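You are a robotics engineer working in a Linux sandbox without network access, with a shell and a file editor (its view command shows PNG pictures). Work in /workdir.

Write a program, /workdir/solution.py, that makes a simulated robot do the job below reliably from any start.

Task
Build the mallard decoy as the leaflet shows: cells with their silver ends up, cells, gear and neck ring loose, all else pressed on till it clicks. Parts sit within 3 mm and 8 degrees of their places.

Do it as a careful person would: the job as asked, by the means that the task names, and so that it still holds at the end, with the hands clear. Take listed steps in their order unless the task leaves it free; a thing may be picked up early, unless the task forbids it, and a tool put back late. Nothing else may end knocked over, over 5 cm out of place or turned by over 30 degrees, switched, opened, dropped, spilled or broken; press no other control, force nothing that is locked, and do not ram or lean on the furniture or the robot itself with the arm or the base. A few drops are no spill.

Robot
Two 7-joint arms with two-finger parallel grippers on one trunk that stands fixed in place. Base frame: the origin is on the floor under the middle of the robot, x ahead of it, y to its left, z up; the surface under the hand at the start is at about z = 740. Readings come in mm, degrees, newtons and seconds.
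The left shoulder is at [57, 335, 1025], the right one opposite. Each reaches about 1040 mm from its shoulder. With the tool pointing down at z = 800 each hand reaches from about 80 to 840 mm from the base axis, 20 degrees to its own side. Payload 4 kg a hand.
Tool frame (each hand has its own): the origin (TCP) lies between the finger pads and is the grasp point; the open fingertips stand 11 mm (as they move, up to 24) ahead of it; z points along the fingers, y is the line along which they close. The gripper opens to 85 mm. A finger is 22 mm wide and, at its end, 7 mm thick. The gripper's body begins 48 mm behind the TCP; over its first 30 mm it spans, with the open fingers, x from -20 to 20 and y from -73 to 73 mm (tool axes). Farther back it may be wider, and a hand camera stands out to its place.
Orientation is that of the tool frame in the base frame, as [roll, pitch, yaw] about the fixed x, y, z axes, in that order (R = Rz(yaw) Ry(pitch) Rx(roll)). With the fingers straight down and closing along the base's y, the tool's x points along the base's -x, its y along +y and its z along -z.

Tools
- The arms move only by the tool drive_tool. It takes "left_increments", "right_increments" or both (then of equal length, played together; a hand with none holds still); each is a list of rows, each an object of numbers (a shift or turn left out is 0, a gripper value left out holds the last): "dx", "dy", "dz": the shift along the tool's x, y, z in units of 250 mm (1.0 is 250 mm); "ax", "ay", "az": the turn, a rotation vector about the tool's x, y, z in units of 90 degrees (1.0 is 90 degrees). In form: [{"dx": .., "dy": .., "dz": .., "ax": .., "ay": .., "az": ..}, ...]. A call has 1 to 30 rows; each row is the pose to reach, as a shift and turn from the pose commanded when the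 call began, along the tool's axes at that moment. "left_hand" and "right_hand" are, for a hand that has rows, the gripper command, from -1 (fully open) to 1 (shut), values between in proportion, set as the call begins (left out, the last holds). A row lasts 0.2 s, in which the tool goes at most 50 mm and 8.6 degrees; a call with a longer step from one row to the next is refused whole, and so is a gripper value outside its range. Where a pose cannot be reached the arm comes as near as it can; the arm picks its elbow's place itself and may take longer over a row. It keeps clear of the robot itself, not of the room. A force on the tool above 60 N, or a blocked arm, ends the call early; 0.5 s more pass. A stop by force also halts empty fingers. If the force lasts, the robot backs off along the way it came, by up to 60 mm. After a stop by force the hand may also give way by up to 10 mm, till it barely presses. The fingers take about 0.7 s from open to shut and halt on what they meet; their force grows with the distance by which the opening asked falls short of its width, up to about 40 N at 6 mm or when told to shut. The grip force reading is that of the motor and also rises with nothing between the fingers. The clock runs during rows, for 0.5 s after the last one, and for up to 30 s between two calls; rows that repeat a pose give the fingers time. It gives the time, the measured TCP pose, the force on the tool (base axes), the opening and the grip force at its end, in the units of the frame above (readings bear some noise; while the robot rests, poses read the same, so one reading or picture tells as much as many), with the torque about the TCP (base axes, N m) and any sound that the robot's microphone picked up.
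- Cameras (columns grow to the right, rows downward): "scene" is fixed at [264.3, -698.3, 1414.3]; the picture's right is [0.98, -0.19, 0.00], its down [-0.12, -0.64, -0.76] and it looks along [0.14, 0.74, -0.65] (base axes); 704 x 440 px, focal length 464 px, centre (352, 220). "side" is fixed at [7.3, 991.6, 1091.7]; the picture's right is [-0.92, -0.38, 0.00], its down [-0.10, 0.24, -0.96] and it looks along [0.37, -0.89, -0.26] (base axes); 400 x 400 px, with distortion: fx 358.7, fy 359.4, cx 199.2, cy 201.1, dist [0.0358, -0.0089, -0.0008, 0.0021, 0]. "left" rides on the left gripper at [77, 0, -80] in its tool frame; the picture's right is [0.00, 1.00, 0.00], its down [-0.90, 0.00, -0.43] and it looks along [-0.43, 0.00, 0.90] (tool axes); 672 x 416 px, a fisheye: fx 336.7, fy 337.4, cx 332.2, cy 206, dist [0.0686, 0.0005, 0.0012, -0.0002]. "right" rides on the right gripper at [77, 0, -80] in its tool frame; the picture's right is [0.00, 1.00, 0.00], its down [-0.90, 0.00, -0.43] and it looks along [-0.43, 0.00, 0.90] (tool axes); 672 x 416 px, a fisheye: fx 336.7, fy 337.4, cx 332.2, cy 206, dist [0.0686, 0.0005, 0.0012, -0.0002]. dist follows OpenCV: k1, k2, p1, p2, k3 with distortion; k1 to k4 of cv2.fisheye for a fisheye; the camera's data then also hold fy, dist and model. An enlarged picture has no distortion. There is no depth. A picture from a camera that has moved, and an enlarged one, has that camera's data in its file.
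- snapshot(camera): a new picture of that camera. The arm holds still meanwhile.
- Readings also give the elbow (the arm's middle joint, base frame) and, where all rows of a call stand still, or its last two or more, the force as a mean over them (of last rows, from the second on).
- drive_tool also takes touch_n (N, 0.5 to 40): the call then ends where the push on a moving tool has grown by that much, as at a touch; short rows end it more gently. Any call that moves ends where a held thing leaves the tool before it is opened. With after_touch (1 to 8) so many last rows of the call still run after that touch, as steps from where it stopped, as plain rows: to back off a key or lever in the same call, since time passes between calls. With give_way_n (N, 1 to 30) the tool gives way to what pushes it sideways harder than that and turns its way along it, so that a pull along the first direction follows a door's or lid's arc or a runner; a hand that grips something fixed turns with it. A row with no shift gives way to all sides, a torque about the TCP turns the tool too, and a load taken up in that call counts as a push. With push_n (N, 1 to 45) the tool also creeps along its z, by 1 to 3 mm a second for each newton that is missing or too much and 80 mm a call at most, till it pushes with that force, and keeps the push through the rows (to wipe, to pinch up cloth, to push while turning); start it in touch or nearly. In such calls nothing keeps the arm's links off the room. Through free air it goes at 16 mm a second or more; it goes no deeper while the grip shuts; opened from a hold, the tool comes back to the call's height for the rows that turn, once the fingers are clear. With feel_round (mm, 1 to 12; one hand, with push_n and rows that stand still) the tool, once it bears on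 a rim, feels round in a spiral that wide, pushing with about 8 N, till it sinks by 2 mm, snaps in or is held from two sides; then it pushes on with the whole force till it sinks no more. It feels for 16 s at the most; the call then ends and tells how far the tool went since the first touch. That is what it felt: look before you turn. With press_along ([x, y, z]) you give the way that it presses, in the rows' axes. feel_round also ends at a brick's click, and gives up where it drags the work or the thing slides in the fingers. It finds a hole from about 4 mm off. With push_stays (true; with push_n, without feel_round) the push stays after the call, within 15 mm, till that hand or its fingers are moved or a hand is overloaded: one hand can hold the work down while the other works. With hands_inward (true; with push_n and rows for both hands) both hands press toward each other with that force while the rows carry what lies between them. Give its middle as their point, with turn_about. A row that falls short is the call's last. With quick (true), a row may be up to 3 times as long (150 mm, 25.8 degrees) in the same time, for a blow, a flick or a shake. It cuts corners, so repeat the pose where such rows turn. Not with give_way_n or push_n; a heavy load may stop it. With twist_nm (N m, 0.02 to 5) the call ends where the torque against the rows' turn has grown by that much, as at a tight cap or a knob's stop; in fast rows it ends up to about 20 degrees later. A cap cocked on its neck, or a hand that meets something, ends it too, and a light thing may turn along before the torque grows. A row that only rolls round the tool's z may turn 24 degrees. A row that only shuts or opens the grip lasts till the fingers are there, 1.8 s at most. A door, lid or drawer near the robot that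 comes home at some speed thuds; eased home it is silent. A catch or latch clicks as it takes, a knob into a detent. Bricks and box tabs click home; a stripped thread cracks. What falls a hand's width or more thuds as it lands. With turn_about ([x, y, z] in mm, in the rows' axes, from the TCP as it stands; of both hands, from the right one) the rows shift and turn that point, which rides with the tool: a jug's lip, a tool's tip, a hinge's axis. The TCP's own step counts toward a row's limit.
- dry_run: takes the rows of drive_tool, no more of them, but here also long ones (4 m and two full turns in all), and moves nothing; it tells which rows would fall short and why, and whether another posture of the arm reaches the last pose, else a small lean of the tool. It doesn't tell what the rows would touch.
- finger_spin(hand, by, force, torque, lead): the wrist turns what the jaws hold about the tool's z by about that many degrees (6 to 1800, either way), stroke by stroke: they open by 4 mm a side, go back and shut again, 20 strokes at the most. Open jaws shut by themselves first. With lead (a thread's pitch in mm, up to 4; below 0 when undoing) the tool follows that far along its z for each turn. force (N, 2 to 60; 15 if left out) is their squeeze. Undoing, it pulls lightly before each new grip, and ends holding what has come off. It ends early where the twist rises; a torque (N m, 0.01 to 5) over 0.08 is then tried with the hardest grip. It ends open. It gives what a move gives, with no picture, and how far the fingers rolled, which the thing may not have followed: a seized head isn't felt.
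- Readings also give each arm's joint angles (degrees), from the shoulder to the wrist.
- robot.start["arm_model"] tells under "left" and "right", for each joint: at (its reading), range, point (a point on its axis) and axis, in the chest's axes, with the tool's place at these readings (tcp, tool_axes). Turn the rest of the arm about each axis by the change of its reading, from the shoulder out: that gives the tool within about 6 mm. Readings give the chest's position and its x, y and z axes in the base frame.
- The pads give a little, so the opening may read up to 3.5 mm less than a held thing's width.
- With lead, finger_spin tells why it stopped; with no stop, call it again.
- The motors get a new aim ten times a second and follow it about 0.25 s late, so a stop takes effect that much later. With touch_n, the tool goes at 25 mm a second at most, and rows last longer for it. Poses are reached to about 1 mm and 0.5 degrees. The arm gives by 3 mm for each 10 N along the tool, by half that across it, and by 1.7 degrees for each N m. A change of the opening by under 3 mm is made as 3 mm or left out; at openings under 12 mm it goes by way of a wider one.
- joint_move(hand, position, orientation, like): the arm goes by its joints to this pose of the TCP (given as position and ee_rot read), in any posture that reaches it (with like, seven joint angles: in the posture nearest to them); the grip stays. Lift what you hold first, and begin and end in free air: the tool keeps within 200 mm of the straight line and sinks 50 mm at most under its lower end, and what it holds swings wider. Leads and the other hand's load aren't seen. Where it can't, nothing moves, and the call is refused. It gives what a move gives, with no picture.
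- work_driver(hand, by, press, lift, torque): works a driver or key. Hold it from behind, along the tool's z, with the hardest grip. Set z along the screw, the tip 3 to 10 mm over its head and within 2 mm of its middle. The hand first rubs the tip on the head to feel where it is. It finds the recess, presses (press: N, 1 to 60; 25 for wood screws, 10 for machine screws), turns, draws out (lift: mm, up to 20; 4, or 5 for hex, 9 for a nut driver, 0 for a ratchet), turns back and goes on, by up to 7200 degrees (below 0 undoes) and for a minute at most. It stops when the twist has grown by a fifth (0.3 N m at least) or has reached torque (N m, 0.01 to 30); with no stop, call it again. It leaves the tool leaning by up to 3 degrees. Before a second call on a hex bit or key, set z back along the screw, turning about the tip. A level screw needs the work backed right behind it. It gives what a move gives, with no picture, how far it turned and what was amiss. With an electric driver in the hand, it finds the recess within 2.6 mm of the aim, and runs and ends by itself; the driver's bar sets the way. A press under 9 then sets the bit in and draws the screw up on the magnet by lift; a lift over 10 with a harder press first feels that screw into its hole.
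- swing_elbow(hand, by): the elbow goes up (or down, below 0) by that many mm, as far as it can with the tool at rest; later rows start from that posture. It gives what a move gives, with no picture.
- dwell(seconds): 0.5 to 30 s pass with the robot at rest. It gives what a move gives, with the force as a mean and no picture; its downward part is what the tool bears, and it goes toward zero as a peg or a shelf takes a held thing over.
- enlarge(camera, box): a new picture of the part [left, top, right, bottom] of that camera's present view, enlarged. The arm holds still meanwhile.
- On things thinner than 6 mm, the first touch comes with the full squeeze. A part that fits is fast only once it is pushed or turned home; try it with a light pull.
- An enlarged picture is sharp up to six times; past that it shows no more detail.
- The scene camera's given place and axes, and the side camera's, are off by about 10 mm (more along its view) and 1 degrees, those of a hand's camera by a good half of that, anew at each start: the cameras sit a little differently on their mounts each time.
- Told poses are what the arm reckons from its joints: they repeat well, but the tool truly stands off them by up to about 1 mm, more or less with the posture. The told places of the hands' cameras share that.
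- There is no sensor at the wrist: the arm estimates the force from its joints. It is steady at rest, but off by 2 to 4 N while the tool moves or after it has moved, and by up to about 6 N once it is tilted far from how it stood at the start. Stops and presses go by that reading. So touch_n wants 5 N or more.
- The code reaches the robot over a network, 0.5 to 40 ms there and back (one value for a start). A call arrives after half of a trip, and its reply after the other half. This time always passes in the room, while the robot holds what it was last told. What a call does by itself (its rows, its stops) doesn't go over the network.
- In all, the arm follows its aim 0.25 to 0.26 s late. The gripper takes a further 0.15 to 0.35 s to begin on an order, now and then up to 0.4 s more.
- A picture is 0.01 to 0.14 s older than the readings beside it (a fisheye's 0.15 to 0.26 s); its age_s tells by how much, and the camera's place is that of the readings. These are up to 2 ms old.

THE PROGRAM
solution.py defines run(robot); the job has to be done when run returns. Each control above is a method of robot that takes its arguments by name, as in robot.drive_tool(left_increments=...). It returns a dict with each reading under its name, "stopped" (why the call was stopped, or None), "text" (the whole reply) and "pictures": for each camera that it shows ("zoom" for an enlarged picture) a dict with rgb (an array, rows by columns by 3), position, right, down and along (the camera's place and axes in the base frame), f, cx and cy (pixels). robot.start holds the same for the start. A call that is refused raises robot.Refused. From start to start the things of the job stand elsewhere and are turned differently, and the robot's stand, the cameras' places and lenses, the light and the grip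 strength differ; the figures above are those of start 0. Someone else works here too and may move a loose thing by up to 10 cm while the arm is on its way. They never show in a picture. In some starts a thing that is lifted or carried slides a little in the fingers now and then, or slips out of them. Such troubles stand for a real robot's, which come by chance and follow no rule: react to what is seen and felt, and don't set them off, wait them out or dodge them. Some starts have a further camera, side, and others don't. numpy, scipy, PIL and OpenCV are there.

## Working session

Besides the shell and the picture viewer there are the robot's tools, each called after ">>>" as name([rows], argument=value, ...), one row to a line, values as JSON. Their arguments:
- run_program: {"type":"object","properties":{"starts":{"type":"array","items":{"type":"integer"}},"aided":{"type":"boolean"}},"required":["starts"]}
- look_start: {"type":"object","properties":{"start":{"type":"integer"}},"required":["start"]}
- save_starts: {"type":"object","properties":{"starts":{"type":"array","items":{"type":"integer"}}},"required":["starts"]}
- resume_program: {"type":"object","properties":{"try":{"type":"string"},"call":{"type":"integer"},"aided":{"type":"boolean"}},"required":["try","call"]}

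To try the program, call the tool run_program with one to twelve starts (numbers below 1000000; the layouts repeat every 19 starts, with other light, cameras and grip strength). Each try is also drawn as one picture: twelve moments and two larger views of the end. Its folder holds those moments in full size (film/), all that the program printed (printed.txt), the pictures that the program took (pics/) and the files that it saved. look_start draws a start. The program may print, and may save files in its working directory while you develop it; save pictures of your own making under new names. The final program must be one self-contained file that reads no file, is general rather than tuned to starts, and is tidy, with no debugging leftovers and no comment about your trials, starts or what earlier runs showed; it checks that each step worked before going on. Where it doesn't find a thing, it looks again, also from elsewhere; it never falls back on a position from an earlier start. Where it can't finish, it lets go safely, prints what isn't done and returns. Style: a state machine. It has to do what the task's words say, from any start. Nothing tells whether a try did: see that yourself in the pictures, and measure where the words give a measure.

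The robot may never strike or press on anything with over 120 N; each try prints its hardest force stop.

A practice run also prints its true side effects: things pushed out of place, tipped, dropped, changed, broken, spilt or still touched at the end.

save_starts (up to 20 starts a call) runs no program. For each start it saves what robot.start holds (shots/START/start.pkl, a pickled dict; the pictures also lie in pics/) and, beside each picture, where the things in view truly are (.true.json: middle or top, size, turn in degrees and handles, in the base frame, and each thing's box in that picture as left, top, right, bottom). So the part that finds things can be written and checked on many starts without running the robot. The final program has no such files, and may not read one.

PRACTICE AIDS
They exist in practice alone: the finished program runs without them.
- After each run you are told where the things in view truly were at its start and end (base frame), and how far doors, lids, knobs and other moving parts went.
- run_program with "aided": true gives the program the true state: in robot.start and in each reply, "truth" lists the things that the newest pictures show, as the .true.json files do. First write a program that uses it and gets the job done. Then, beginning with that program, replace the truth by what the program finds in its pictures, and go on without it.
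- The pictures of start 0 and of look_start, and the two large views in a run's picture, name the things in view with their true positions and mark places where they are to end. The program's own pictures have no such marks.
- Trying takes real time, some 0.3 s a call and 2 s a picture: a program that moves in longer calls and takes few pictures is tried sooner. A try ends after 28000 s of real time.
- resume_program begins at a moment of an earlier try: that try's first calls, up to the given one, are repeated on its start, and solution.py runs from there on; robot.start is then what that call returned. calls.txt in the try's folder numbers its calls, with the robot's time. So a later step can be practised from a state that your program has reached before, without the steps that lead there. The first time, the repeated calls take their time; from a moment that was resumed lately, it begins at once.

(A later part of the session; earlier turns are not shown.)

```bash
cd /workdir && dev/sm.sh 028_start92 028_start93 028_start96 028_start99 028_start101 028_start102 | cut -c1-400
```

```text
== 028_start92

@0: SURVEY@0 CALIBRATE@14 CALIBRATE@26 CALIBRATE@39 INVENTORY@39 |
cell@39: A(l14/0) G C I h0.8 p0.8 R K | A(l14/0) G C I h1.3 p1.9 R K | A(r14/0) G C I^14 h13.3 R K | A(l14/0) G C I^12 h13.1 R K |
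cell lid@140: A(l49/15) moved(receiver,31) G C I h4.7 snap@8N p-0.9 R K |
motor@169: A(r26/30) G C D h25.1 slid(3,2) h-1.5 | A(l26/0) G C I h1.2 snap@28N p-1.0 R K |
receiver@218: A(l26/60) G C I^5 h5.0 R K P snap@32N K |
gear@256: A(r33/0) G C I h10.1 I h10.4 p0.2 R K |
back@293: A(l12/0) G C I h0.9 snap@24N p-0.4 R K |
neck ring@325: A(r37/0) G C I h-0.6 p-0.6 R K |
head@350: A(r36/28) | A(l36/26) G C D h-1.2 | A(l36/26) G C D^8 h8.9 | A(r43/0) <level z32 up1.0> moved(head,9) G C I h10.4 p4.1 R K P snap@35N K |
tail@438: A(r34/0) G C I h0.7 snap@22N p-0.6 R K |
right wing@466: A(r24/0) G C I h1.6 p1.7 R K P snap@35N K |
left wing@512: A(r24/15) G C I h1.4 snap@27N p0.3 R K | FINISH@540
== 028_start93

@0: SURVEY@0 CALIBRATE@15 CALIBRATE@27 CALIBRATE@40 INVENTORY@40 moved(hull,9) |
cell@40: A(l14/0) G C I h1.2 p1.2 R K | A(l14/0) G C I h1.3 p1.3 R K | A(l14/0) G C I^14 h14.0 R K | A(l14/0) G C I^14 h13.3 R K |
cell lid@141: A(l55/15) G C I h0.4 snap@11N p-0.9 R K |
motor@168: A(l26/0) G C D h-0.4 | A(l26/60) G C I^4 h4.2 R K P snap@25N K |
receiver@225: A(l26/45) G C D h-0.8 | A(l26/0) G C I h0.5 snap@29N p-0.8 R K |
gear@276: A(l33/15) G C I h10.7 I h11.3 I h11.2 p11.4 I h10.9 p0.9 R K |
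back@329: A(l12/0) G C I h1.5 snap@29N p0.2 R K |
neck ring@360: A(l37/0) G C I h-0.5 p-0.5 R K |
tail@386: A(r34/0) G C I h1.1 snap@23N p-0.2 R K |
head@415: A(r36/12) G C D h-1.2 | A(l36/26) G C D^8 h9.6 | A(l43/0) <level z32 up1.0> moved(head,9) G C I h6.1 snap@18N p-0.2 R K |
left wing@483: A(r24/15) G C I h1.4 snap@25N p0.1 R K |
right wing@512: A(r24/15) G C I h1.6 snap@29N p0.6 R K | FINISH@542
== 028_start96

@0: SURVEY@0 CALIBRATE@14 CALIBRATE@26 CALIBRATE@39 INVENTORY@39 |
cell@39: A(l14/0) G C I h0.9 p0.9 R K | A(l14/0) G C I h0.8 p0.8 R K | A(l14/15) G C I h1.1 p1.1 R K | A(l14/15) G C I^7 h6.3 R K |
cell lid@140: A(l49/15) G C I h0.9 snap@25N p-0.3 R K |
receiver@168: A(l26/60) G C slid(3,2) I^4 h23.1 I^4 h31.4 slid(2,3) h15.6 R K P snap@31N K |
motor@213: A(r26/45) G C D h-0.7 | A(l26/0) G C I h0.7 !255in row 2 (left hand): the force on the tool passed its limit at 60 N p-1.2 R K P snap@26N K |
gear@273: A(l33/0) G C I h0.5 p0.5 R K |
back@298: A(l12/0) G C I h1.2 snap@25N p0.2 R K |
neck ring@327: A(r37/0) G C I h-0.3 p-0.3 R K |
head@352: A(r36/26) G C D^8 h10.3 | A(l43/0) <level z31 up1.0> moved(head,8) G C I h9.3 snap@23N p0.4 R K |
tail@404: A(r34/0) G C !415in row 6 (right hand): the held thing left the tool; the commanded po RECOVER@417 | <level z15 up1.0> A(r34/0) G C I h0.9 snap@23N p-0.2 R K |
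left wing@453: A(r24/15) G C I h1.6 snap@27N p0.6 R K |
right wing@481: A(r24/0) G C I h1.7 snap@30N p0.5 R K | FINISH@509
== 028_start99

@0: SURVEY@0 CALIBRATE@14 CALIBRATE@26 CALIBRATE@39 INVENTORY@39 moved(hull,9) |
cell@39: A(l14/0) G C I h1.3 p1.3 R K | A(l14/0) G C I h1.3 p1.3 R K | A(l14/15) G C I h0.8 p0.8 R K | A(l14/0) G C I^14 h13.7 R K |
cell lid@141: A(l49/0) G C I h0.3 snap@21N p-0.8 R K |
receiver@170: A(l26/0) G C D h-1.0 | A(r26/60) G C I^5 h5.1 R K P snap@17N K |
motor@227: A(l26/45) G C D h-0.3 | A(l26/0) G C I h0.6 p-0.8 R K P snap@28N K |
gear@292: A(l33/0) G C I h-0.2 p-0.2 R K |
back@317: A(l12/0) G C I h1.4 snap@22N p0.1 R K |
neck ring@345: A(l37/0) G C I h-0.3 p-0.3 R K |
tail@370: A(l34/0) G C I h1.1 snap@29N p-0.4 R K |
head@400: A(r36/26) G C D^8 h10.7 | A(l43/0) <level z17 up0.1> moved(head,17) | A(l36/12) G C D h-1.3 | A(r36/26) G C D^8 h10.0 | A(l43/0) <level z31 up1.0> moved(head,9) G C I h10.1 p4.7 R K P snap@28N K |
left wing@510: A(l24/15) G C I h1.4 snap@29N p0.3 R K |
right wing@540: A(r24/15) G C I h1.5 snap@28N p0.1 R K | FINISH@570
== 028_start101

@0: SURVEY@0 CALIBRATE@15 CALIBRATE@27 CALIBRATE@40 INVENTORY@40 |
cell@40: A(l14/15) G C I h1.1 p1.3 R K | A(l14/15) G C I h1.2 p1.6 R K | A(l14/15) G C I^14 h13.9 R K | A(l14/15) G C I^13 h13.1 R K |
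cell lid@142: A(l49/15) moved(receiver,38) G C I h0.6 snap@12N p-1.0 R K |
motor@170: A(l26/0) G C D h0.2 | A(r26/60) G C I^4 h4.2 R K P snap@29N K |
receiver@228: A(r26/60) G C I^4 h3.6 R K P snap@26N K |
gear@265: A(r33/15) G <level z5 up1.0> moved(gear,40) | A(r33/15) G C I h10.8 I h10.3 p0.5 R K |
back@310: A(l12/30) G C I h1.2 snap@26N p-0.3 R K |
neck ring@342: A(r37/15) G C I h-0.3 p0.5 R K |
tail@367: A(r34/0) G C D h-0.2 | A(l34/15) G C I h1.3 snap@29N p-0.2 R K |
head@420: A(r36/26) G C D^8 h9.4 | A(r43/30) <level z31 up1.0> G C I h7.1 snap@18N p0.5 R K |
hull@471: A(l24/15) G DRAG@481 |
left wing@489: A(r24/0) G C I h1.6 snap@27N p0.2 R K |
right wing@520: A(r24/15) G C D h0.6 | A(r24/0) G C I h1.7 p1.7 R K P snap@33N K | FINISH@581
== 028_start102

@0: SURVEY@0 CALIBRATE@15 CALIBRATE@27 CALIBRATE@40 INVENTORY@40 |
cell@63: A(l14/15) G C I h0.9 p0.9 R K | A(l14/0) G C I h1.1 p1.4 R K | A(l14/0) G C I^1 h1.3 R K | A(l14/15) G C I^1 h0.7 R K |
cell lid@163: A(l55/0) G C I h3.8 snap@24N p-0.9 R K |
receiver@194: A(l26/60) G C I^5 h23.0 I^5 h4.8 R K P snap@19N K |
motor@235: A(l26/45) G C D h-0.1 | A(l26/0) G C I h0.5 snap@24N p-0.9 R K |
gear@284: A(r33/0) G C I h0.6 p0.6 R K |
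back@310: A(l12/0) G C I h1.3 snap@21N p0.2 R K |
neck ring@340: A(r37/0) G C I h-0.5 p0.5 R K |
head@366: A(l36/26) G C D^8 h10.3 | A(l43/0) moved(head,9) G C I h10.6 p4.6 R K P snap@29N K |
tail@429: A(l34/0) G C I h1.2 snap@30N p-0.3 R K |
hull@460: A(l24/15) G DRAG@469 | A(l24/15) G DRAG@484 |
right wing@492: A(r24/15) G C I h10.3 I h1.3 p1.5 R K P snap@34N K |
left wing@544: A(r24/15) G C I h10.6 I h2.0 snap@30N p0.7 R K | FINISH@581
```

```bash
cd /workdir && python dev/ver.py runs/028_start* && cat dev/ver.py
```

```text
# ver.py RUN... : cells just before the lid, and the receiver just before the back (from the program's own pictures)
import sys; sys.path.insert(0,'/workdir/dev')
from lk import *
from lk import _load
ims=[[],[]]
for run in sys.argv[1:]:
    run=os.path.basename(run); best={}
    for c in looks(run):
        d=_load(f'/workdir/runs/{run}/looks/%04d.pkl'%c)
        if d['state']=='check' and d['part'].kind in (CELL,GEAR): best[d['part'].kind]=c
    for row,kind,at,r in ((0,CELL,(-33,0,105),42),(1,GEAR,(34,0,102),42)):
        im=np.zeros((200,200,3),np.uint8)
        if kind in best:
            d=look(run,best[kind]); v=d['view']; p=apply(d['scene'].hull.place,at); c0=v.project(p); z=100/(r*v.scale(p))
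            im=cv2.warpAffine(v.rgb[...,::-1],np.array([[z,0,100-z*c0[0]],[0,z,100-z*c0[1]]]),(200,200),flags=cv2.INTER_CUBIC)
        cv2.putText(im,run.split('start')[1],(4,16),0,.6,(255,0,0),2); ims[row].append(im)
sheet(ims[0]+ims[1],cols=6,size=200)
```

View /workdir/view/a.png

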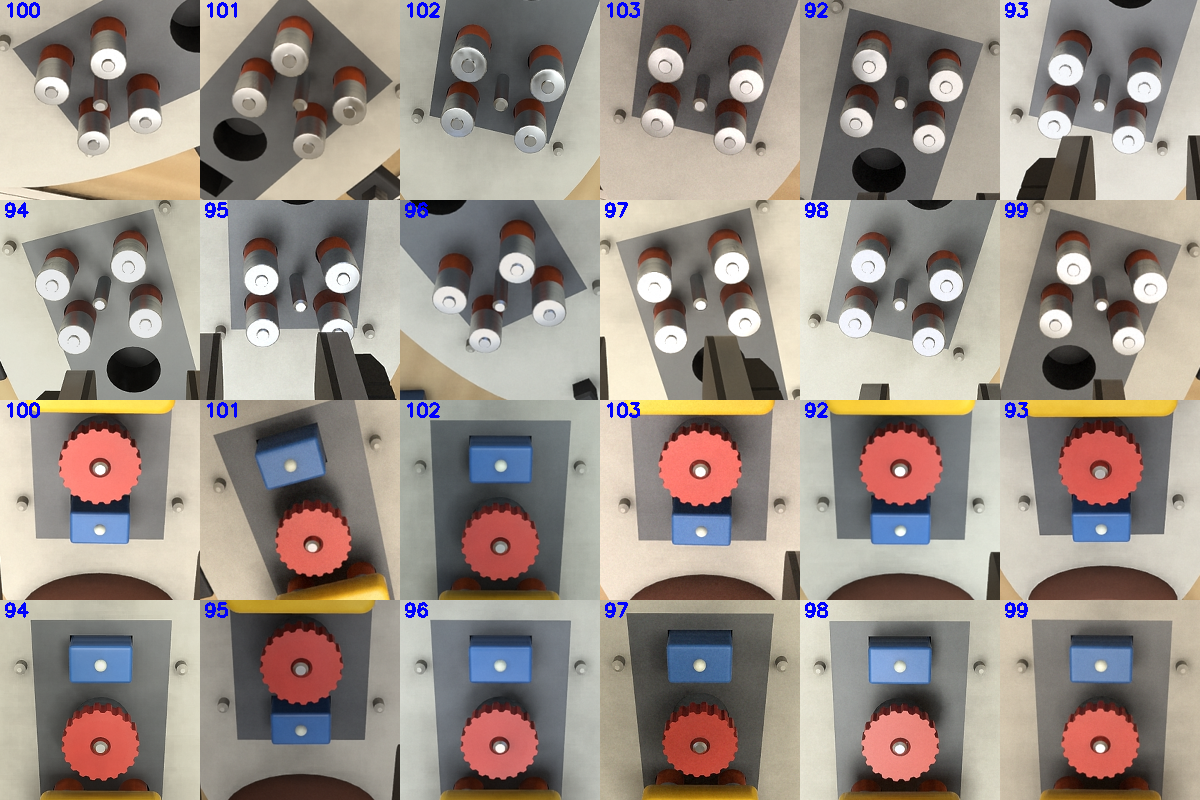

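View /workdir/runs/028_start101/film.png

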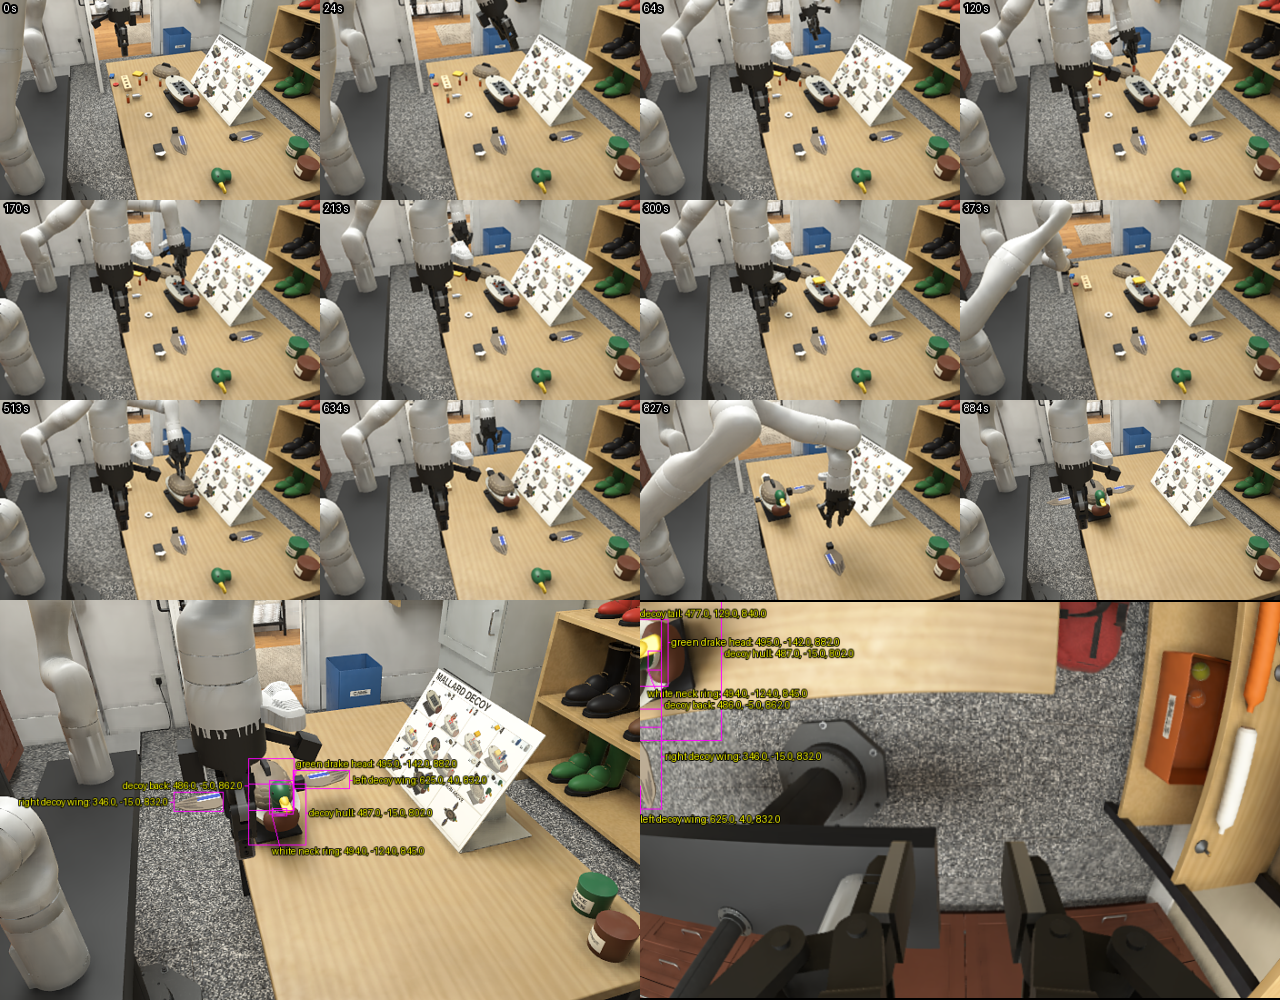

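```bash
cd /workdir && rm -rf /tmp/src_029 && cp -r src /tmp/src_029 && dev/build.sh final && cat src/70_job.py
```

```text
2069 solution.py
# ----------------------------------------------------------------------------
# The job, as a state machine: each state is a method that returns the next one
# ----------------------------------------------------------------------------


class Job:
    MOST_ATTEMPTS, MOST_MISSES = 24, 5
    GRIP_PRESS_N, FULL_PRESS_N, MOST_TOW_N = 26.0, 50.0, 20.0
    # Turn, and shifts along the tool's x and y, of the poses from which a thing may be looked at.
    LOOKOUTS = ((0, 25, 0), (0, 65, 0), (0, -20, 0), (0, 25, 130), (0, 25, -130), (60, 25, 0), (-60, 25, 0))

    def __init__(self, robot):
        self.arms = [Arm(robot, hand) for hand in HANDS]
        self.arms[0].other, self.arms[1].other = self.arms[::-1]
        self.arm, self.scene = self.arms[0], Scene()
        self.views = []
        self.part = self.grip = self.stop = self.goal = self.lift = self.slide = None
        self.snaps = self.presses = self.misses = 0
        self.felt_home = False

    def run(self):
        state = self.survey
        while state is not None:
            try:
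                state = state()
            except self.arm.robot.Refused as refusal:
                print("The robot refused a call:", refusal)
                state = None if state in (self.give_up, self.finish) else self.give_up

    # -- moves and looks that several states share ---------------------------

    def take(self, arm):
        """Makes an arm the working one, with the other out of its way."""
        if gap(arm.other.aim, arm.other.home)[0] > 10.0:
            arm.other.travel(arm.other.home, self.scene.terrain())
        self.arm = arm

    def go(self, goal, opening=None):
        return self.arm.travel(goal, self.scene.terrain(), opening)

    def standoff(self, tool, opening):
        """The tool, drawn back along its z until the fingers are clear of everything."""
        tools = np.array([tool @ shift(z=-back) for back in range(10, 100, 4)])
        room = self.scene.terrain().headroom(apply(tools, hand_clouds(opening)[0]), 14)
        return tools[np.argmax(room >= min(8.0, room.max()))]

    def let_go(self):
        self.arm.set_opening(self.grip.opening)
        self.arm.move(self.standoff(self.arm.aim, self.grip.opening), 8.0)

    def lookouts(self, thing, point, tool, opening=None):
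        """Poses near the tool's from which to look at a thing round a point, the best first."""
        arm, scene = self.arm, self.scene
        upright = turn(np.cross(tool[:3, 2], -Z), max(angle_between(tool[:3, 2], -Z) - 30.0, 0.0)) @ pose(tool[:3, :3])
        tools = [shift(*point) @ upright @ turn(Z, yaw) @ shift(-x, -y, -130.0) for yaw, x, y in self.LOOKOUTS]
        tools = arm.raised(np.array([*tools, tool]), scene.terrain(), arm.cloud(opening or 0))
        sights = [scene.screen(Sight(t, arm.mount, round(opening or arm.width)), thing) for t in tools]
        shares = np.array([trace(sight, scene.body(thing.kind), thing.place, 200)[2] for sight in sights])
        slants = np.array([angle_between(sight.camera[:3, 3] - point, Z) for sight in sights])
        if thing.on_table:
            merits = np.minimum(shares, 0.7)
        else:
            merits = np.minimum(shares, 0.4) + np.minimum(slants, 24.0) / 40.0
        return tools[np.argsort(0.02 * np.arange(len(tools)) - merits - arm.reaches(tools))]

    def look(self, thing, point, tool, opening=None):
        """Goes to a lookout and follows all that it shows on the table; gives the view."""
        self.go(tool, opening)
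        view = self.arm.photograph(point, min(thing.kind.body.radius + 80.0, 150.0))
        self.scene.update(view)
        return view

    def inspect(self, thing, point, tool, opening=None):
        return self.look(thing, point, self.lookouts(thing, point, tool, opening)[0], opening)

    def clicked(self):
        """Whether the part has been heard to snap in since it was brought to its seat."""
        return sum(arm.snaps for arm in self.arms) > self.snaps

    def holding(self):
        return abs(self.arm.width + 1.0 - self.grip.width) < 4.0

    def ill_held(self):
        """Whether the part has turned in the fingers or keeps missing its seat, so that it had better be taken anew."""
        return self.misses >= self.MOST_MISSES or gap(inverse(self.part.in_hand), self.grip.tool)[1] > 6.0

    def placing(self, height):
        """The tool's pose that holds the part so high above its stop."""
        return shift(z=height) @ self.stop.located(self.scene.hull) @ self.goal @ inverse(self.part.in_hand)

    def height(self):
        """How far the held part is above its stop."""
        return self.arm.tool[2, 3] - self.placing(0.0)[2, 3]

    # -- getting to know the table --------------------------------------------

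    def survey(self):
        """Takes pictures of the whole table, and finds the hull in them."""
        for arm in self.arms:
            self.take(arm)
            for x in (400.0, 660.0):
                below = np.array([x, arm.side * 300.0, TABLE_Z])
                self.go(frame(-X, -Z, below + 540.0 * Z) @ inverse(CAMERA_MOUNT), FULL_OPENING)
                self.views.append((arm, arm.photograph(below, 400.0)))
        self.scene.detect([view for _, view in self.views], HULL, slack=8.0)
        return self.calibrate

    def calibrate(self):
        """Finds out how each camera sits on its hand, from three views of the hull."""
        hull, waiting = self.scene.hull, [arm for arm in self.arms if not arm.calibrated]
        if not waiting:
            return self.inventory
        hull.attempts += 1
        if hull.attempts > self.MOST_ATTEMPTS or not hull.seen and not self.search([hull]):
            return self.give_up
        arm, deck, views, fits = waiting[-1], shift(*apply(hull.place, (0.0, 0.0, DECK))), [], []
        self.take(arm)
        for yaw, aside in ((-90.0, 0.0), (0.0, 130.0), (90.0, 0.0)):
            tool = arm.vantage(deck[:3, 3], 310.0, yaw * arm.side, -aside * arm.side)
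            if tool is not None and self.go(tool):
                views.append(arm.photograph(deck[:3, 3], 190.0))
                fit = hunt(views[-1], HULL.body, hull.place, deck, (25, 25, 0, 0, 0, 3), (9, 9, 9, 1, 1, 2), keep=1)
                fits.append(refine(views[-1:], HULL.body, fit.place, deck, (9, 9, 9, 1, 1, 2), 1.5, 900))
                if fits[-1].support < Scene.KEPT:
                    hull.seen = False
                    return self.calibrate
        if len(fits) > 1:
            mount, misfit = calibrate(views, fits, deck)
            if misfit < 3.0:
                arm.mount, arm.calibrated = mount, True
                self.views += [(arm, view) for view in views]
        return self.calibrate

    def inventory(self):
        """Finds all things in the pictures so far, and searches for the parts that don't show in them."""
        scene, views = self.scene, [view for _, view in self.views]
        for arm, view in self.views:
            view.camera = view.tool @ arm.mount
        scene.follow(views[-1], scene.hull)
        scene.find_leaflet(views)
        for kind in sorted({t.kind for t in scene.parts + scene.others}, key=lambda k: -k.body.radius):
            scene.detect(views, kind)
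        self.views = []
        self.search([t for t in (scene.hull, *scene.parts) if not t.seen])
        scene.stake_out()
        return self.choose

    def search(self, things):
        """Looks for things where they were last, then all over the table; tells whether all were found."""
        last = [t.middle * [1, 1, 0] + TABLE_Z * Z for t in things if t.place is not None]
        table = [np.array([x, side * y, TABLE_Z]) for side in BOTH_WAYS for x, y in
                 ((330, 130), (330, 450), (600, 450), (600, 130), (820, 400))]
        table.sort(key=lambda point: min((np.linalg.norm(point - p) for p in last), default=0.0))
        for point in last + table + last:
            if all(t.seen for t in things):
                break
            views = list(self.circle(point))
            for kind in sorted({t.kind for t in things}, key=lambda k: -k.body.radius):
                self.scene.detect(views, kind, around=point)
        return all(t.seen for t in things)

    def circle(self, point):
        """Views of the table round a point from three sides."""
        for yaw, aside in ((0.0, 140.0), (0.0, -140.0), (75.0, 140.0)):
            for arm in sorted(self.arms, key=lambda arm: (arm.load is not None, -arm.side * point[1])):
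                tool = arm.vantage(point, 400.0, yaw * arm.side, aside * arm.side)
                if tool is not None:
                    self.take(arm)
                    self.go(tool)
                    view = arm.photograph(point, 240.0)
                    self.scene.update(view)
                    yield view
                    break

    # -- one part after the other ---------------------------------------------

    def choose(self):
        """Decides what to do next about the first step that isn't done."""
        scene, hull = self.scene, self.scene.hull
        waiting = [part for part in scene.parts if part.seat is None]
        if not waiting:
            return self.finish
        step = next(step for step in STEPS if waiting[0].kind in step)
        due = [part for part in waiting if part.kind in step]
        if not self.search([t for t in (hull, *due) if not t.seen]):
            return self.give_up
        awkward = [part for part in due if Planner(self.arms, scene, part).awkwardness() > Planner.AWKWARD]
        self.part = min(due, key=lambda part: (part.on_table, part in awkward, part is not self.part,
                                               np.linalg.norm(part.middle - hull.middle)))
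        self.part.attempts += 1
        if self.part.attempts > self.MOST_ATTEMPTS:
            return self.give_up
        for arm in self.arms:
            if arm.load is not None:
                self.take(arm)
                return self.carry
        self.slide = Planner(self.arms, scene, hull).slide(due) if awkward else None
        if self.slide is not None and self.plan_grasp(hull) or self.plan_grasp(self.part):
            return self.approach
        return self.tow

    def plan_grasp(self, thing):
        plan = Planner(self.arms, self.scene, thing).pick()
        if plan is not None:
            self.part, self.grip = thing, plan[1]
            self.take(plan[0])
        return plan is not None

    def approach(self):
        """Looks at the part and its neighbours from above the grip."""
        part, grip, planned = self.part, self.grip, self.part.place
        self.inspect(part, apply(planned, grip.tool[:3, 3]), planned @ grip.tool, grip.opening)
        if not part.seen or max(gap(planned, part.place)) >= 15.0:
            return self.choose
        return self.grasp if Planner(self.arms, self.scene, part).allows(self.arm, grip) else self.choose

    def grasp(self):
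        """Looks once more from close by, grips the part and lifts it."""
        arm, scene, part, grip, planned = self.arm, self.scene, self.part, self.grip, self.part.place
        hover = self.standoff(planned @ grip.tool, grip.opening)
        if not self.go(hover):
            return self.choose
        if part.on_table:
            view = arm.photograph(apply(planned, grip.tool[:3, 3]), min(part.kind.body.radius + 25.0, 90.0))
            scene.follow(view, part)
        if not part.seen or max(gap(planned, part.place)) > 4.0:
            return self.choose
        tool = part.place @ grip.tool
        if arm.feel(tool, 5.0, min(part.attempts - 1.0, 4.0)) > 1.5:
            arm.move(hover, 8.0)
            return self.choose
        arm.set_opening(0.0)
        if not self.holding():
            self.let_go()
            return self.choose
        if part is scene.hull:
            return self.drag
        error = to_step(inverse(tool) @ arm.tool)
        if part.on_table:
            arm.move(shift(z=25.0) @ arm.aim, 8.0)
        elif arm.feel(shift(z=part.kind.entry + 15.0) @ arm.aim) > 15.0 and self.holding():
            self.let_go()
            return self.press if part.kind.crown else self.choose
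        scene.board(part, None)
        arm.load, part.in_hand, self.misses = part, shift(-error[0], 0.0, -error[2]) @ inverse(grip.tool), 0
        return self.carry

    def drag(self):
        """Slides the hull over the table to where there is room to work."""
        arm, hull, start = self.arm, self.scene.hull, self.arm.tool
        arm.move(shift(*self.slide) @ arm.aim, 8.0)
        self.scene.put(hull, shift(*((arm.tool - start)[:3, 3] * [1, 1, 0])) @ hull.place)
        self.let_go()
        self.inspect(hull, hull.middle, arm.aim)
        return self.choose

    def tow(self):
        """Draws a part that can't be gripped into the open, under the tips of the shut fingers."""
        scene, part, planned = self.scene, self.part, self.part.place
        plan = Planner(self.arms, scene, part).tow() if part.on_table else None
        if plan is None:
            scene.board(part, None)
            part.seen = False
            return self.choose
        arm, tool, way = plan
        self.take(arm)
        self.inspect(part, part.middle, tool, 0.0)
        if not part.seen or max(gap(planned, part.place)) > 4.0:
            return self.choose
        if self.go(shift(z=12.0) @ tool) and arm.feel(shift(z=-5.0) @ tool) < 9.0:
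            bearing = shift(z=arm.tool[2, 3] - tool[2, 3] - 5.0 * arm.GIVE) @ tool
            arm.play([bearing, *arm.steps(bearing, shift(*way) @ bearing, 4.0)], touch=self.MOST_TOW_N)
            part.place = shift(*way) @ part.place
        arm.move(shift(z=25.0) @ arm.aim, 8.0)
        part.seen = False
        return self.choose

    def carry(self):
        """Takes the part to above its next stop and looks at both."""
        if not self.holding():
            return self.recover
        scene, part, planned = self.scene, self.part, self.scene.hull.place
        self.stop, self.goal, self.lift = Planner(self.arms, scene, part).place(self.arm, self.grip, self.ill_held())
        if not self.stop.on_hull:
            return self.set_down
        view = self.inspect(scene.hull, apply(self.stop.located(scene.hull), part.kind.entry * Z), self.placing(0.0))
        if not self.holding():
            return self.recover
        scene.follow_load(view, part)
        return self.insert if scene.hull.seen and max(gap(planned, scene.hull.place)) < 10.0 else self.choose

    def set_down(self):
        """Stands or lays the part on the table, to be taken anew."""
        arm, scene, part = self.arm, self.scene, self.part
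        arrived = self.go(self.placing(self.lift + 25.0))
        if not self.holding():
            return self.recover
        if not arrived:
            return self.choose
        view = arm.photograph(apply(arm.tool @ part.in_hand, part.kind.body.centre), part.kind.body.radius + 30.0)
        scene.follow_load(view, part)
        if arm.move(self.placing(self.lift + 12.0), 5.0):
            arm.feel(self.placing(self.lift - 1.5 * (self.lift == 0.0)))
        if not self.holding():
            return self.recover
        self.misses += 1
        if self.height() > self.lift + 5.0 * self.misses:
            arm.move(self.placing(self.lift + 40.0))
            return self.choose
        scene.put(part, self.stop.place)
        arm.load = part.in_hand = None
        self.let_go()
        return self.choose

    def insert(self):
        """Looks at the part over its seat, and feels it in; after a miss it tries again, a little aside."""
        arm, scene, part, kind = self.arm, self.scene, self.part, self.part.kind
        arrived = self.go(self.placing(kind.entry + 8.0))
        if not self.holding():
            return self.recover
        mouth = apply(self.stop.located(scene.hull), kind.entry * Z)
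        view = arm.photograph(mouth, kind.body.radius + 40.0)
        scene.follow_load(view, part, self.misses > 0)
        if (not scene.follow_hull(view, mouth) or not arrived or self.ill_held()
                or max(gap(arm.aim, self.placing(kind.entry + 8.0))) > 8.0):
            return self.choose
        self.snaps, self.presses = sum(arm.snaps for arm in self.arms), 0
        aside = shift(*apply(turn(Z, 120.0 * self.misses + 50.0 * part.attempts), 0.8 * (self.misses > 1) * X))
        if arm.move(aside @ self.placing(kind.entry + 3.0), 3.0):
            arm.feel(aside @ self.placing(self.lift - 1.0 * (self.lift == 0.0)), 2.0)
        entered = self.holding() and self.height() < kind.entry - 2.0 + 0.7 * self.misses
        if entered and self.lift == 0.0 and not self.clicked():
            arm.press(self.GRIP_PRESS_N if kind.clicks else 12.0, self.placing(-0.7 if kind.clicks else 1.5)[2, 3])
        self.felt_home = self.holding() and self.height() < 2.0
        if self.clicked() or not self.holding() or self.height() < max(kind.entry - 7.0, self.lift + 2.0, 3.0):
            return self.release
        self.misses += 1
        arm.move(self.placing(kind.entry + 8.0), 5.0)
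        return self.insert

    def release(self):
        """Lets go of the part in its seat."""
        self.scene.board(self.part, self.stop.place @ self.goal)
        self.arm.load = self.part.in_hand = None
        self.let_go()
        return self.check

    def check(self):
        """Looks whether the part sits in its seat."""
        scene, part, kind = self.scene, self.part, self.part.kind
        views = (self.look(part, part.middle, tool) for tool in self.lookouts(part, part.middle, self.arm.aim)[:3])
        shown = any(scene.follow_rider(view, part) for view in views)
        distance, angle = gap(self.stop.place @ self.goal, part.on_hull)
        if self.clicked() if kind.clicks else shown and distance < (6.0 if self.felt_home else 2.5) and angle < 45.0:
            part.seat = self.stop.place
            scene.board(part, part.seat @ self.goal)
        elif not shown:
            scene.board(part, None)
            part.seen = False
        elif kind.crown and angle < 6.5 and self.presses < 2:
            return self.press
        return self.choose

    def press(self):
        """Presses the part home with shut fingers."""
        part, kind = self.part, self.part.kind
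        proud = part.on_hull[2, 3] - self.stop.place[2, 3]
        plan = Planner(self.arms, self.scene, part).fingertip(apply(part.place, kind.crown), -proud * Z)
        self.presses += 1
        if plan is None:
            return self.choose
        arm, tool = plan
        self.take(arm)
        if self.go(shift(z=12.0) @ tool, 0.0):
            home = tool[2, 3] - proud
            arm.feel(shift(z=-proud - 3.0) @ tool)
            if not self.clicked():
                arm.press(self.FULL_PRESS_N, home + (-4.0 if kind.clicks else 1.5))
            self.felt_home = abs(arm.tool[2, 3] - home) < 2.0
            arm.move(shift(z=20.0) @ tool)
        return self.check

    def recover(self):
        """The part is no longer in the hand."""
        arm, part = self.arm, self.part
        part.place, part.seen = part.kind.level(arm.tool @ part.in_hand), False
        arm.load = part.in_hand = None
        return self.choose

    def give_up(self):
        """Tells what isn't done, and puts what is in a hand back where it came from."""
        print("Not done:", ", ".join(part.kind.name for part in self.scene.parts if part.seat is None))
        for arm in self.arms:
            if arm.load is not None:
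                self.take(arm)
                tool = arm.load.place @ inverse(arm.load.in_hand)
                self.go(shift(z=25.0) @ tool)
                arm.feel(tool)
                arm.load.in_hand = arm.load = None
                self.let_go()
        return self.finish

    def finish(self):
        """Draws both hands clear."""
        for arm in self.arms:
            arm.travel(arm.home, self.scene.terrain())


def run(robot):
    Job(robot).run()
```

```bash
cd /workdir && cat src/10_math.py src/50_arm.py
```

```text
"""Builds the mallard decoy in the order of its leaflet.

Each hand's camera is calibrated on the hull. All things are then found, and followed, by fitting their shapes to
the edges in the pictures. A state machine (Job) takes one part after the other: it looks, grips, looks again,
regrips by way of the table where it must, feels the part into its seat, presses till it clicks, and checks.
"""

import math
from copy import copy
from dataclasses import dataclass, replace
from functools import cached_property, lru_cache
from itertools import islice

import cv2
import numpy as np
from scipy import ndimage
from scipy.optimize import least_squares
from scipy.spatial import ConvexHull
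from scipy.spatial.transform import Rotation

# ----------------------------------------------------------------------------
# Rigid transforms (mm, degrees)
# ----------------------------------------------------------------------------

X, Y, Z = np.eye(3)
HANDS = ("left", "right")
TABLE_Z = 740.0


def unit(v):
    v = np.asarray(v, float)
    return v / np.maximum(np.linalg.norm(v, axis=-1, keepdims=True), 1e-12)


def pose(rotation=np.eye(3), position=(0.0, 0.0, 0.0)):
    t = np.eye(4)
    t[:3, :3] = rotation
    t[:3, 3] = position
    return t


def shift(x=0.0, y=0.0, z=0.0):
    return pose(position=(x, y, z))


def turn(axis, degrees):
    return pose(cv2.Rodrigues(unit(axis) * math.radians(degrees))[0])


def frame(y_axis, z_axis, position=(0.0, 0.0, 0.0)):
    """The frame with this z axis whose y axis is as near to y_axis as can be."""
    z_axis = unit(z_axis)
    x_axis = unit(np.cross(y_axis, z_axis))
    return pose(np.column_stack([x_axis, np.cross(z_axis, x_axis), z_axis]), position)


def inverse(t):
    return pose(t[:3, :3].T, -t[:3, :3].T @ t[:3, 3])


def apply(t, points):
    points = np.asarray(points, float)
    if t.ndim == 2:
        return points @ t[:3, :3].T + t[:3, 3]
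    return points @ t[:, :3, :3].transpose(0, 2, 1) + t[:, None, :3, 3]


def to_step(t):
    """A transform as six numbers: its shift and its rotation vector in degrees."""
    return np.r_[t[:3, 3], Rotation.from_matrix(t[:3, :3]).as_rotvec(degrees=True)]


def from_step(step):
    return pose(cv2.Rodrigues(np.radians(np.asarray(step[3:], float)))[0], step[:3])


def gap(a, b):
    """The distance and the angle between two poses."""
    step = to_step(inverse(a) @ b)
    return np.linalg.norm(step[:3]), np.linalg.norm(step[3:])


def line(a, b, count):
    """That many poses on the straight way from a to b, without a."""
    step = to_step(inverse(a) @ b)
    return [a @ from_step(step * (i + 1) / count) for i in range(count)]


def angle_between(a, b):
    return math.degrees(math.acos(np.clip(unit(a) @ unit(b), -1.0, 1.0)))


def heading(v):
    return math.degrees(math.atan2(v[1], v[0]))


# ----------------------------------------------------------------------------
# One arm with its hand and camera
# ----------------------------------------------------------------------------


class Arm:
    ROW_KEYS = ("dx", "dy", "dz", "ax", "ay", "az")
    ROW_UNITS = np.array([250.0, 250.0, 250.0, 90.0, 90.0, 90.0])
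    ROW_SHIFT, ROW_TURN = 45.0, 8.3
    HEADROOM, CRUISING_HEIGHT, JOINT_SAG = 25.0, 80.0, 35.0
    TOUCH_N, SWING = 7.0, 22.0
    GIVE = 0.65       # mm for each newton of push
    MOST_GIVE = 32.5  # a call that ends much farther from its aim counts as blocked, so the rest of a push is one call
    SCATTER = np.array([0.4, 0.4, 0.4, 0.12, 0.12, 0.12])  # of the poses that are reached

    def __init__(self, robot, hand):
        start = robot.start
        chest = pose(np.array(start["chest axes"]).T, start["chest position"])
        self.robot, self.hand = robot, hand
        self.side = 1.0 if hand == "left" else -1.0
        self.kinematics = Kinematics(start["arm_model"][hand], chest)
        self.home = frame(-Y, -Z, (380.0, self.side * 500.0, TABLE_Z + 350.0))
        lens = start["pictures"][hand]
        self.lens = lens["f"], lens["dist"][0], np.array([lens["cx"], lens["cy"]]), np.array(lens["rgb"].shape[1::-1])
        self.mount, self.calibrated = CAMERA_MOUNT, False
        self.snaps, self.load, self.other, self.settled = 0, None, None, False
        self.halted(start)

    def read(self, reply):
        rotation = Rotation.from_euler("xyz", reply[f"{self.hand}_ee_rot"], degrees=True).as_matrix()
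        self.tool = pose(rotation, reply[f"{self.hand}_position"])
        self.joints = np.array(reply[f"{self.hand}_joint angles"], float)
        self.force = np.array(reply[f"{self.hand}_contact_force"], float)
        self.width = float(reply[f"{self.hand}_gripper_width"])

    def halted(self, reply):
        """A stop leaves the commanded pose, from which all rows count, about where the tool stands."""
        self.read(reply)
        self.aim, self.certainty = self.tool, np.zeros((6, 6))
        self.reckon()

    def reckon(self):
        """Draws the commanded pose toward the poses that were reached in free air since the last stop."""
        rows = np.eye(6)
        rows[:3, 3:] = np.radians(np.cross(np.eye(3), self.aim[:3, 3])).T
        rows /= self.SCATTER[:, None]
        miss = np.r_[(self.tool - self.aim)[:3, 3], to_step(self.tool @ inverse(self.aim))[3:]] / self.SCATTER
        self.certainty = 0.95 * self.certainty + rows.T @ rows
        self.aim, self.reckoned_at = from_step(np.linalg.solve(self.certainty, rows.T @ miss)) @ self.aim, self.tool

    def moved(self, reply, goal):
        """Takes in the reply to a move; tells whether the move ran to its end."""
        self.read(reply)
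        self.aim, self.settled = goal, False
        self.snaps += any(sound in str(reply.get("heard")) for sound in ("snap", "click"))
        if reply["stopped"]:
            self.halted(reply)
            self.other.halted(reply)
        return not reply["stopped"]

    def drive(self, poses, opening=None, touch=None):
        """Plays one row for each pose; tells whether the call ran to its end."""
        start = self.aim
        rows = [dict(zip(self.ROW_KEYS, map(float, to_step(inverse(start) @ p) / self.ROW_UNITS))) for p in poses]
        order = {f"{self.hand}_increments": rows}
        if opening is not None:
            order[f"{self.hand}_hand"] = float(np.clip(1.0 - 2.0 * opening / FULL_OPENING, -1.0, 1.0))
        if touch is not None:
            order["touch_n"] = touch
        reply = self.robot.drive_tool(**order)
        if not self.moved(reply, poses[-1]) and "row's line" in reply["stopped"]:
            way, goal = unit(poses[-1][:3, 3] - start[:3, 3]), poses[-1][:3, 3]
            self.aim = pose(self.aim[:3, :3], goal + way * ((self.tool[:3, 3] - goal) @ way))
        return not reply["stopped"]

    def play(self, poses, opening=None, touch=None):
        return all(self.drive(poses[i:i + 24], opening, touch) for i in range(0, len(poses), 24))

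    def steps(self, a, b, pitch):
        distance, angle = gap(a, b)
        return line(a, b, max(1, math.ceil(distance / pitch), math.ceil(angle / self.ROW_TURN)))

    def move(self, goal, pitch=15.0):
        """Goes straight to the goal by pitch mm a row; tells whether nothing stopped it."""
        return self.play(self.steps(self.aim, goal, pitch))

    def feel(self, goal, pitch=3.0, firmer=0.0):
        """Goes straight to the goal till it touches something; tells how far it stayed short."""
        self.play(self.steps(self.aim, goal, pitch), touch=self.TOUCH_N + firmer)
        return gap(self.aim, goal)[0]

    def set_opening(self, opening):
        self.drive([self.aim], opening)

    def press(self, force, floor):
        """Pushes straight down till something snaps in, or till that force or that height; then lets up."""
        snaps, start, idle = self.snaps, self.aim, self.force
        for _ in range(14):
            if self.snaps > snaps or self.force[2] > min(idle[2] + force, 54.0) or self.tool[2, 3] < floor:
                break
            push, given = self.force - idle, self.tool[2, 3] - self.aim[2, 3]
            depth = np.clip(self.GIVE * (force + 1.0 - push[2]), 1.0, 4.0)
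            if given > self.MOST_GIVE:
                depth = given * np.clip(force / max(push[2], 1.0) - 1.0, 0.03, 0.6)
            goal = shift(*(0.25 * push[:2]), -depth) @ self.aim
            if not self.drive(line(self.aim, goal, math.ceil(depth / 4.0)) + [goal]):
                break
        self.move(shift(z=self.tool[2, 3] - start[2, 3] + 0.3) @ start, 8.0)

    def cloud(self, opening=0):
        """Points in the tool frame all over the hand and its load, and where the load may swing to in the fingers."""
        places = twisted(self.load.in_hand, PAD_MIDDLE, lattice(self.SWING * Y, self.SWING)) if self.load else []
        load = [apply(place, self.load.kind.body.cloud) for place in places]
        return np.vstack([*hand_clouds(round(max(self.width, opening))), *load])

    def posture_for(self, goal):
        postures, costs = self.kinematics.solve(goal)
        costs = costs[0] + np.abs(postures[0] - self.joints).max(1) / 200.0
        return postures[0, costs.argmin()]

    def reaches(self, tools):
        return np.isfinite(self.kinematics.solve(tools)[1].min(1))

    def raised(self, tools, terrain, cloud):
        """The poses, high enough for a cloud of points in the tool frame to travel, and within reach."""
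        tools, points = tools.copy(), apply(tools, cloud)
        lack = np.maximum(self.HEADROOM - terrain.headroom(points, 30),
                          TABLE_Z + self.CRUISING_HEIGHT - points[..., 2].min(-1))
        tools[..., 2, 3] += np.maximum(lack, 0.0)
        return self.kinematics.within_reach(tools)

    def route(self, goal, terrain, cloud):
        """Rows that follow the joints' direct way to the goal, raised over what stands beneath."""
        posture = self.posture_for(goal)
        shares = np.linspace(0.0, 1.0, 12 + int(np.abs(posture - self.joints).max()))
        tools = self.kinematics.forward(self.joints + shares[:, None] * (posture - self.joints))[0]
        first, last = to_step(inverse(tools[0]) @ self.aim), to_step(inverse(tools[-1]) @ goal)
        tools = tools @ np.array([from_step(first + s * (last - first)) for s in shares])
        lifts = ndimage.maximum_filter1d(self.raised(tools, terrain, cloud)[:, 2, 3] - tools[:, 2, 3], 7)
        tools[:, 2, 3] += np.minimum(np.maximum.accumulate(lifts), np.maximum.accumulate(lifts[::-1])[::-1])
        way = [self.aim, *self.kinematics.within_reach(tools), goal]
        way = [p for a, b in zip(way, way[1:]) for p in line(a, b, 1 + int(gap(a, b)[0] / 6.0))]
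        rows, anchor = [], self.aim
        for here, ahead in zip(way, way[1:]):
            distance, angle = gap(anchor, ahead)
            if distance > self.ROW_SHIFT or angle > self.ROW_TURN:
                rows.append(here)
                anchor = here
        return rows + [goal]

    def travel(self, goal, terrain, opening=None):
        """Goes through free air to above the goal and feels its way down; tells whether it got there."""
        cloud = self.cloud(opening or 0)
        above = self.raised(goal, terrain, cloud)
        if not self.play(self.route(above, terrain, cloud), opening):
            return False
        if not (self.arrived() or self.drive([above] * 3) and self.arrived() or self.untwist(above, terrain, cloud)):
            return False
        return gap(above, goal)[0] < 1.0 or self.feel(goal, 5.0) < 1.0 and self.arrived()

    def arrived(self):
        """Whether the tool stands where it was sent, in free air."""
        distance, angle = gap(self.tool, self.aim)
        there = distance < 2.5 + 0.007 * gap(self.tool, self.reckoned_at)[0] and angle < 1.5
        if there:
            self.reckon()
        return there

    def untwist(self, goal, terrain, cloud):
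        """Goes to the goal by the joints, where the arm could not follow the rows; tells whether it got there."""
        begin, posture = self.joints, self.posture_for(goal)
        vias = np.linspace(begin, posture, 1 + math.ceil(np.abs(posture - begin)[:6].max() / 40.0))
        tools = self.raised(np.array([self.tool, *self.kinematics.forward(vias[1:-1])[0], goal]), terrain, cloud)
        for via, tool in zip(vias, self.kinematics.within_reach(shift(z=self.JOINT_SAG) @ tools)):
            angles = Rotation.from_matrix(tool[:3, :3]).as_euler("xyz", degrees=True)
            try:
                reply = self.robot.joint_move(hand=self.hand, position=tool[:3, 3].tolist(),
                                              orientation=angles.tolist(), like=via.tolist())
            except self.robot.Refused:
                return False
            if not self.moved(reply, tool):
                return False
        return self.move(goal) and self.arrived()

    def vantage(self, point, height, yaw, aside=0.0):
        """The least leaning pose, if there is one, whose camera looks at a point from that height."""
        out = unit((point - self.kinematics.shoulder) * [1, 1, 0])
        tools = np.array([frame(np.cross(-Z, out), -Z, point) @ turn(Y, lean) @ turn(Z, yaw) @ shift(0, aside, 0)
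                          @ shift(z=-height / math.cos(math.radians(lean))) @ turn(Y, 18) @ shift(*-CAMERA_MOUNT[:3, 3])
                          for lean in (0, 10, 20, 30, 40, -10)])
        return next(iter(tools[self.reaches(tools)]), None)

    def photograph(self, point, radius):
        """A view of a ball round a point, from where the hand stands."""
        if not self.settled:
            self.read(self.robot.dwell(seconds=0.5))
            self.settled = True
        focal, bulge, middle, size = self.lens
        local = apply(inverse(self.tool @ self.mount), point)
        off_axis = math.atan2(math.hypot(*local[:2]), local[2])
        half = np.clip(math.atan2(radius, np.linalg.norm(local)) * focal, 36.0, size[1] / 2)
        centre = np.clip(middle + unit(local[:2]) * off_axis * (1 + bulge * off_axis ** 2) * focal, half, size - half)
        corners = [int(v) for v in (*(centre - half), *(centre + half))]
        picture = self.robot.enlarge(camera=self.hand, box=corners)["pictures"]["zoom"]
        axes = Rotation.from_matrix(np.column_stack([picture[k] for k in ("right", "down", "along")]))
        self.tool = pose(axes.as_matrix() @ CAMERA_MOUNT[:3, :3].T, self.tool[:3, 3])
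        return View(picture, self.tool, self.mount, round(self.width))
```

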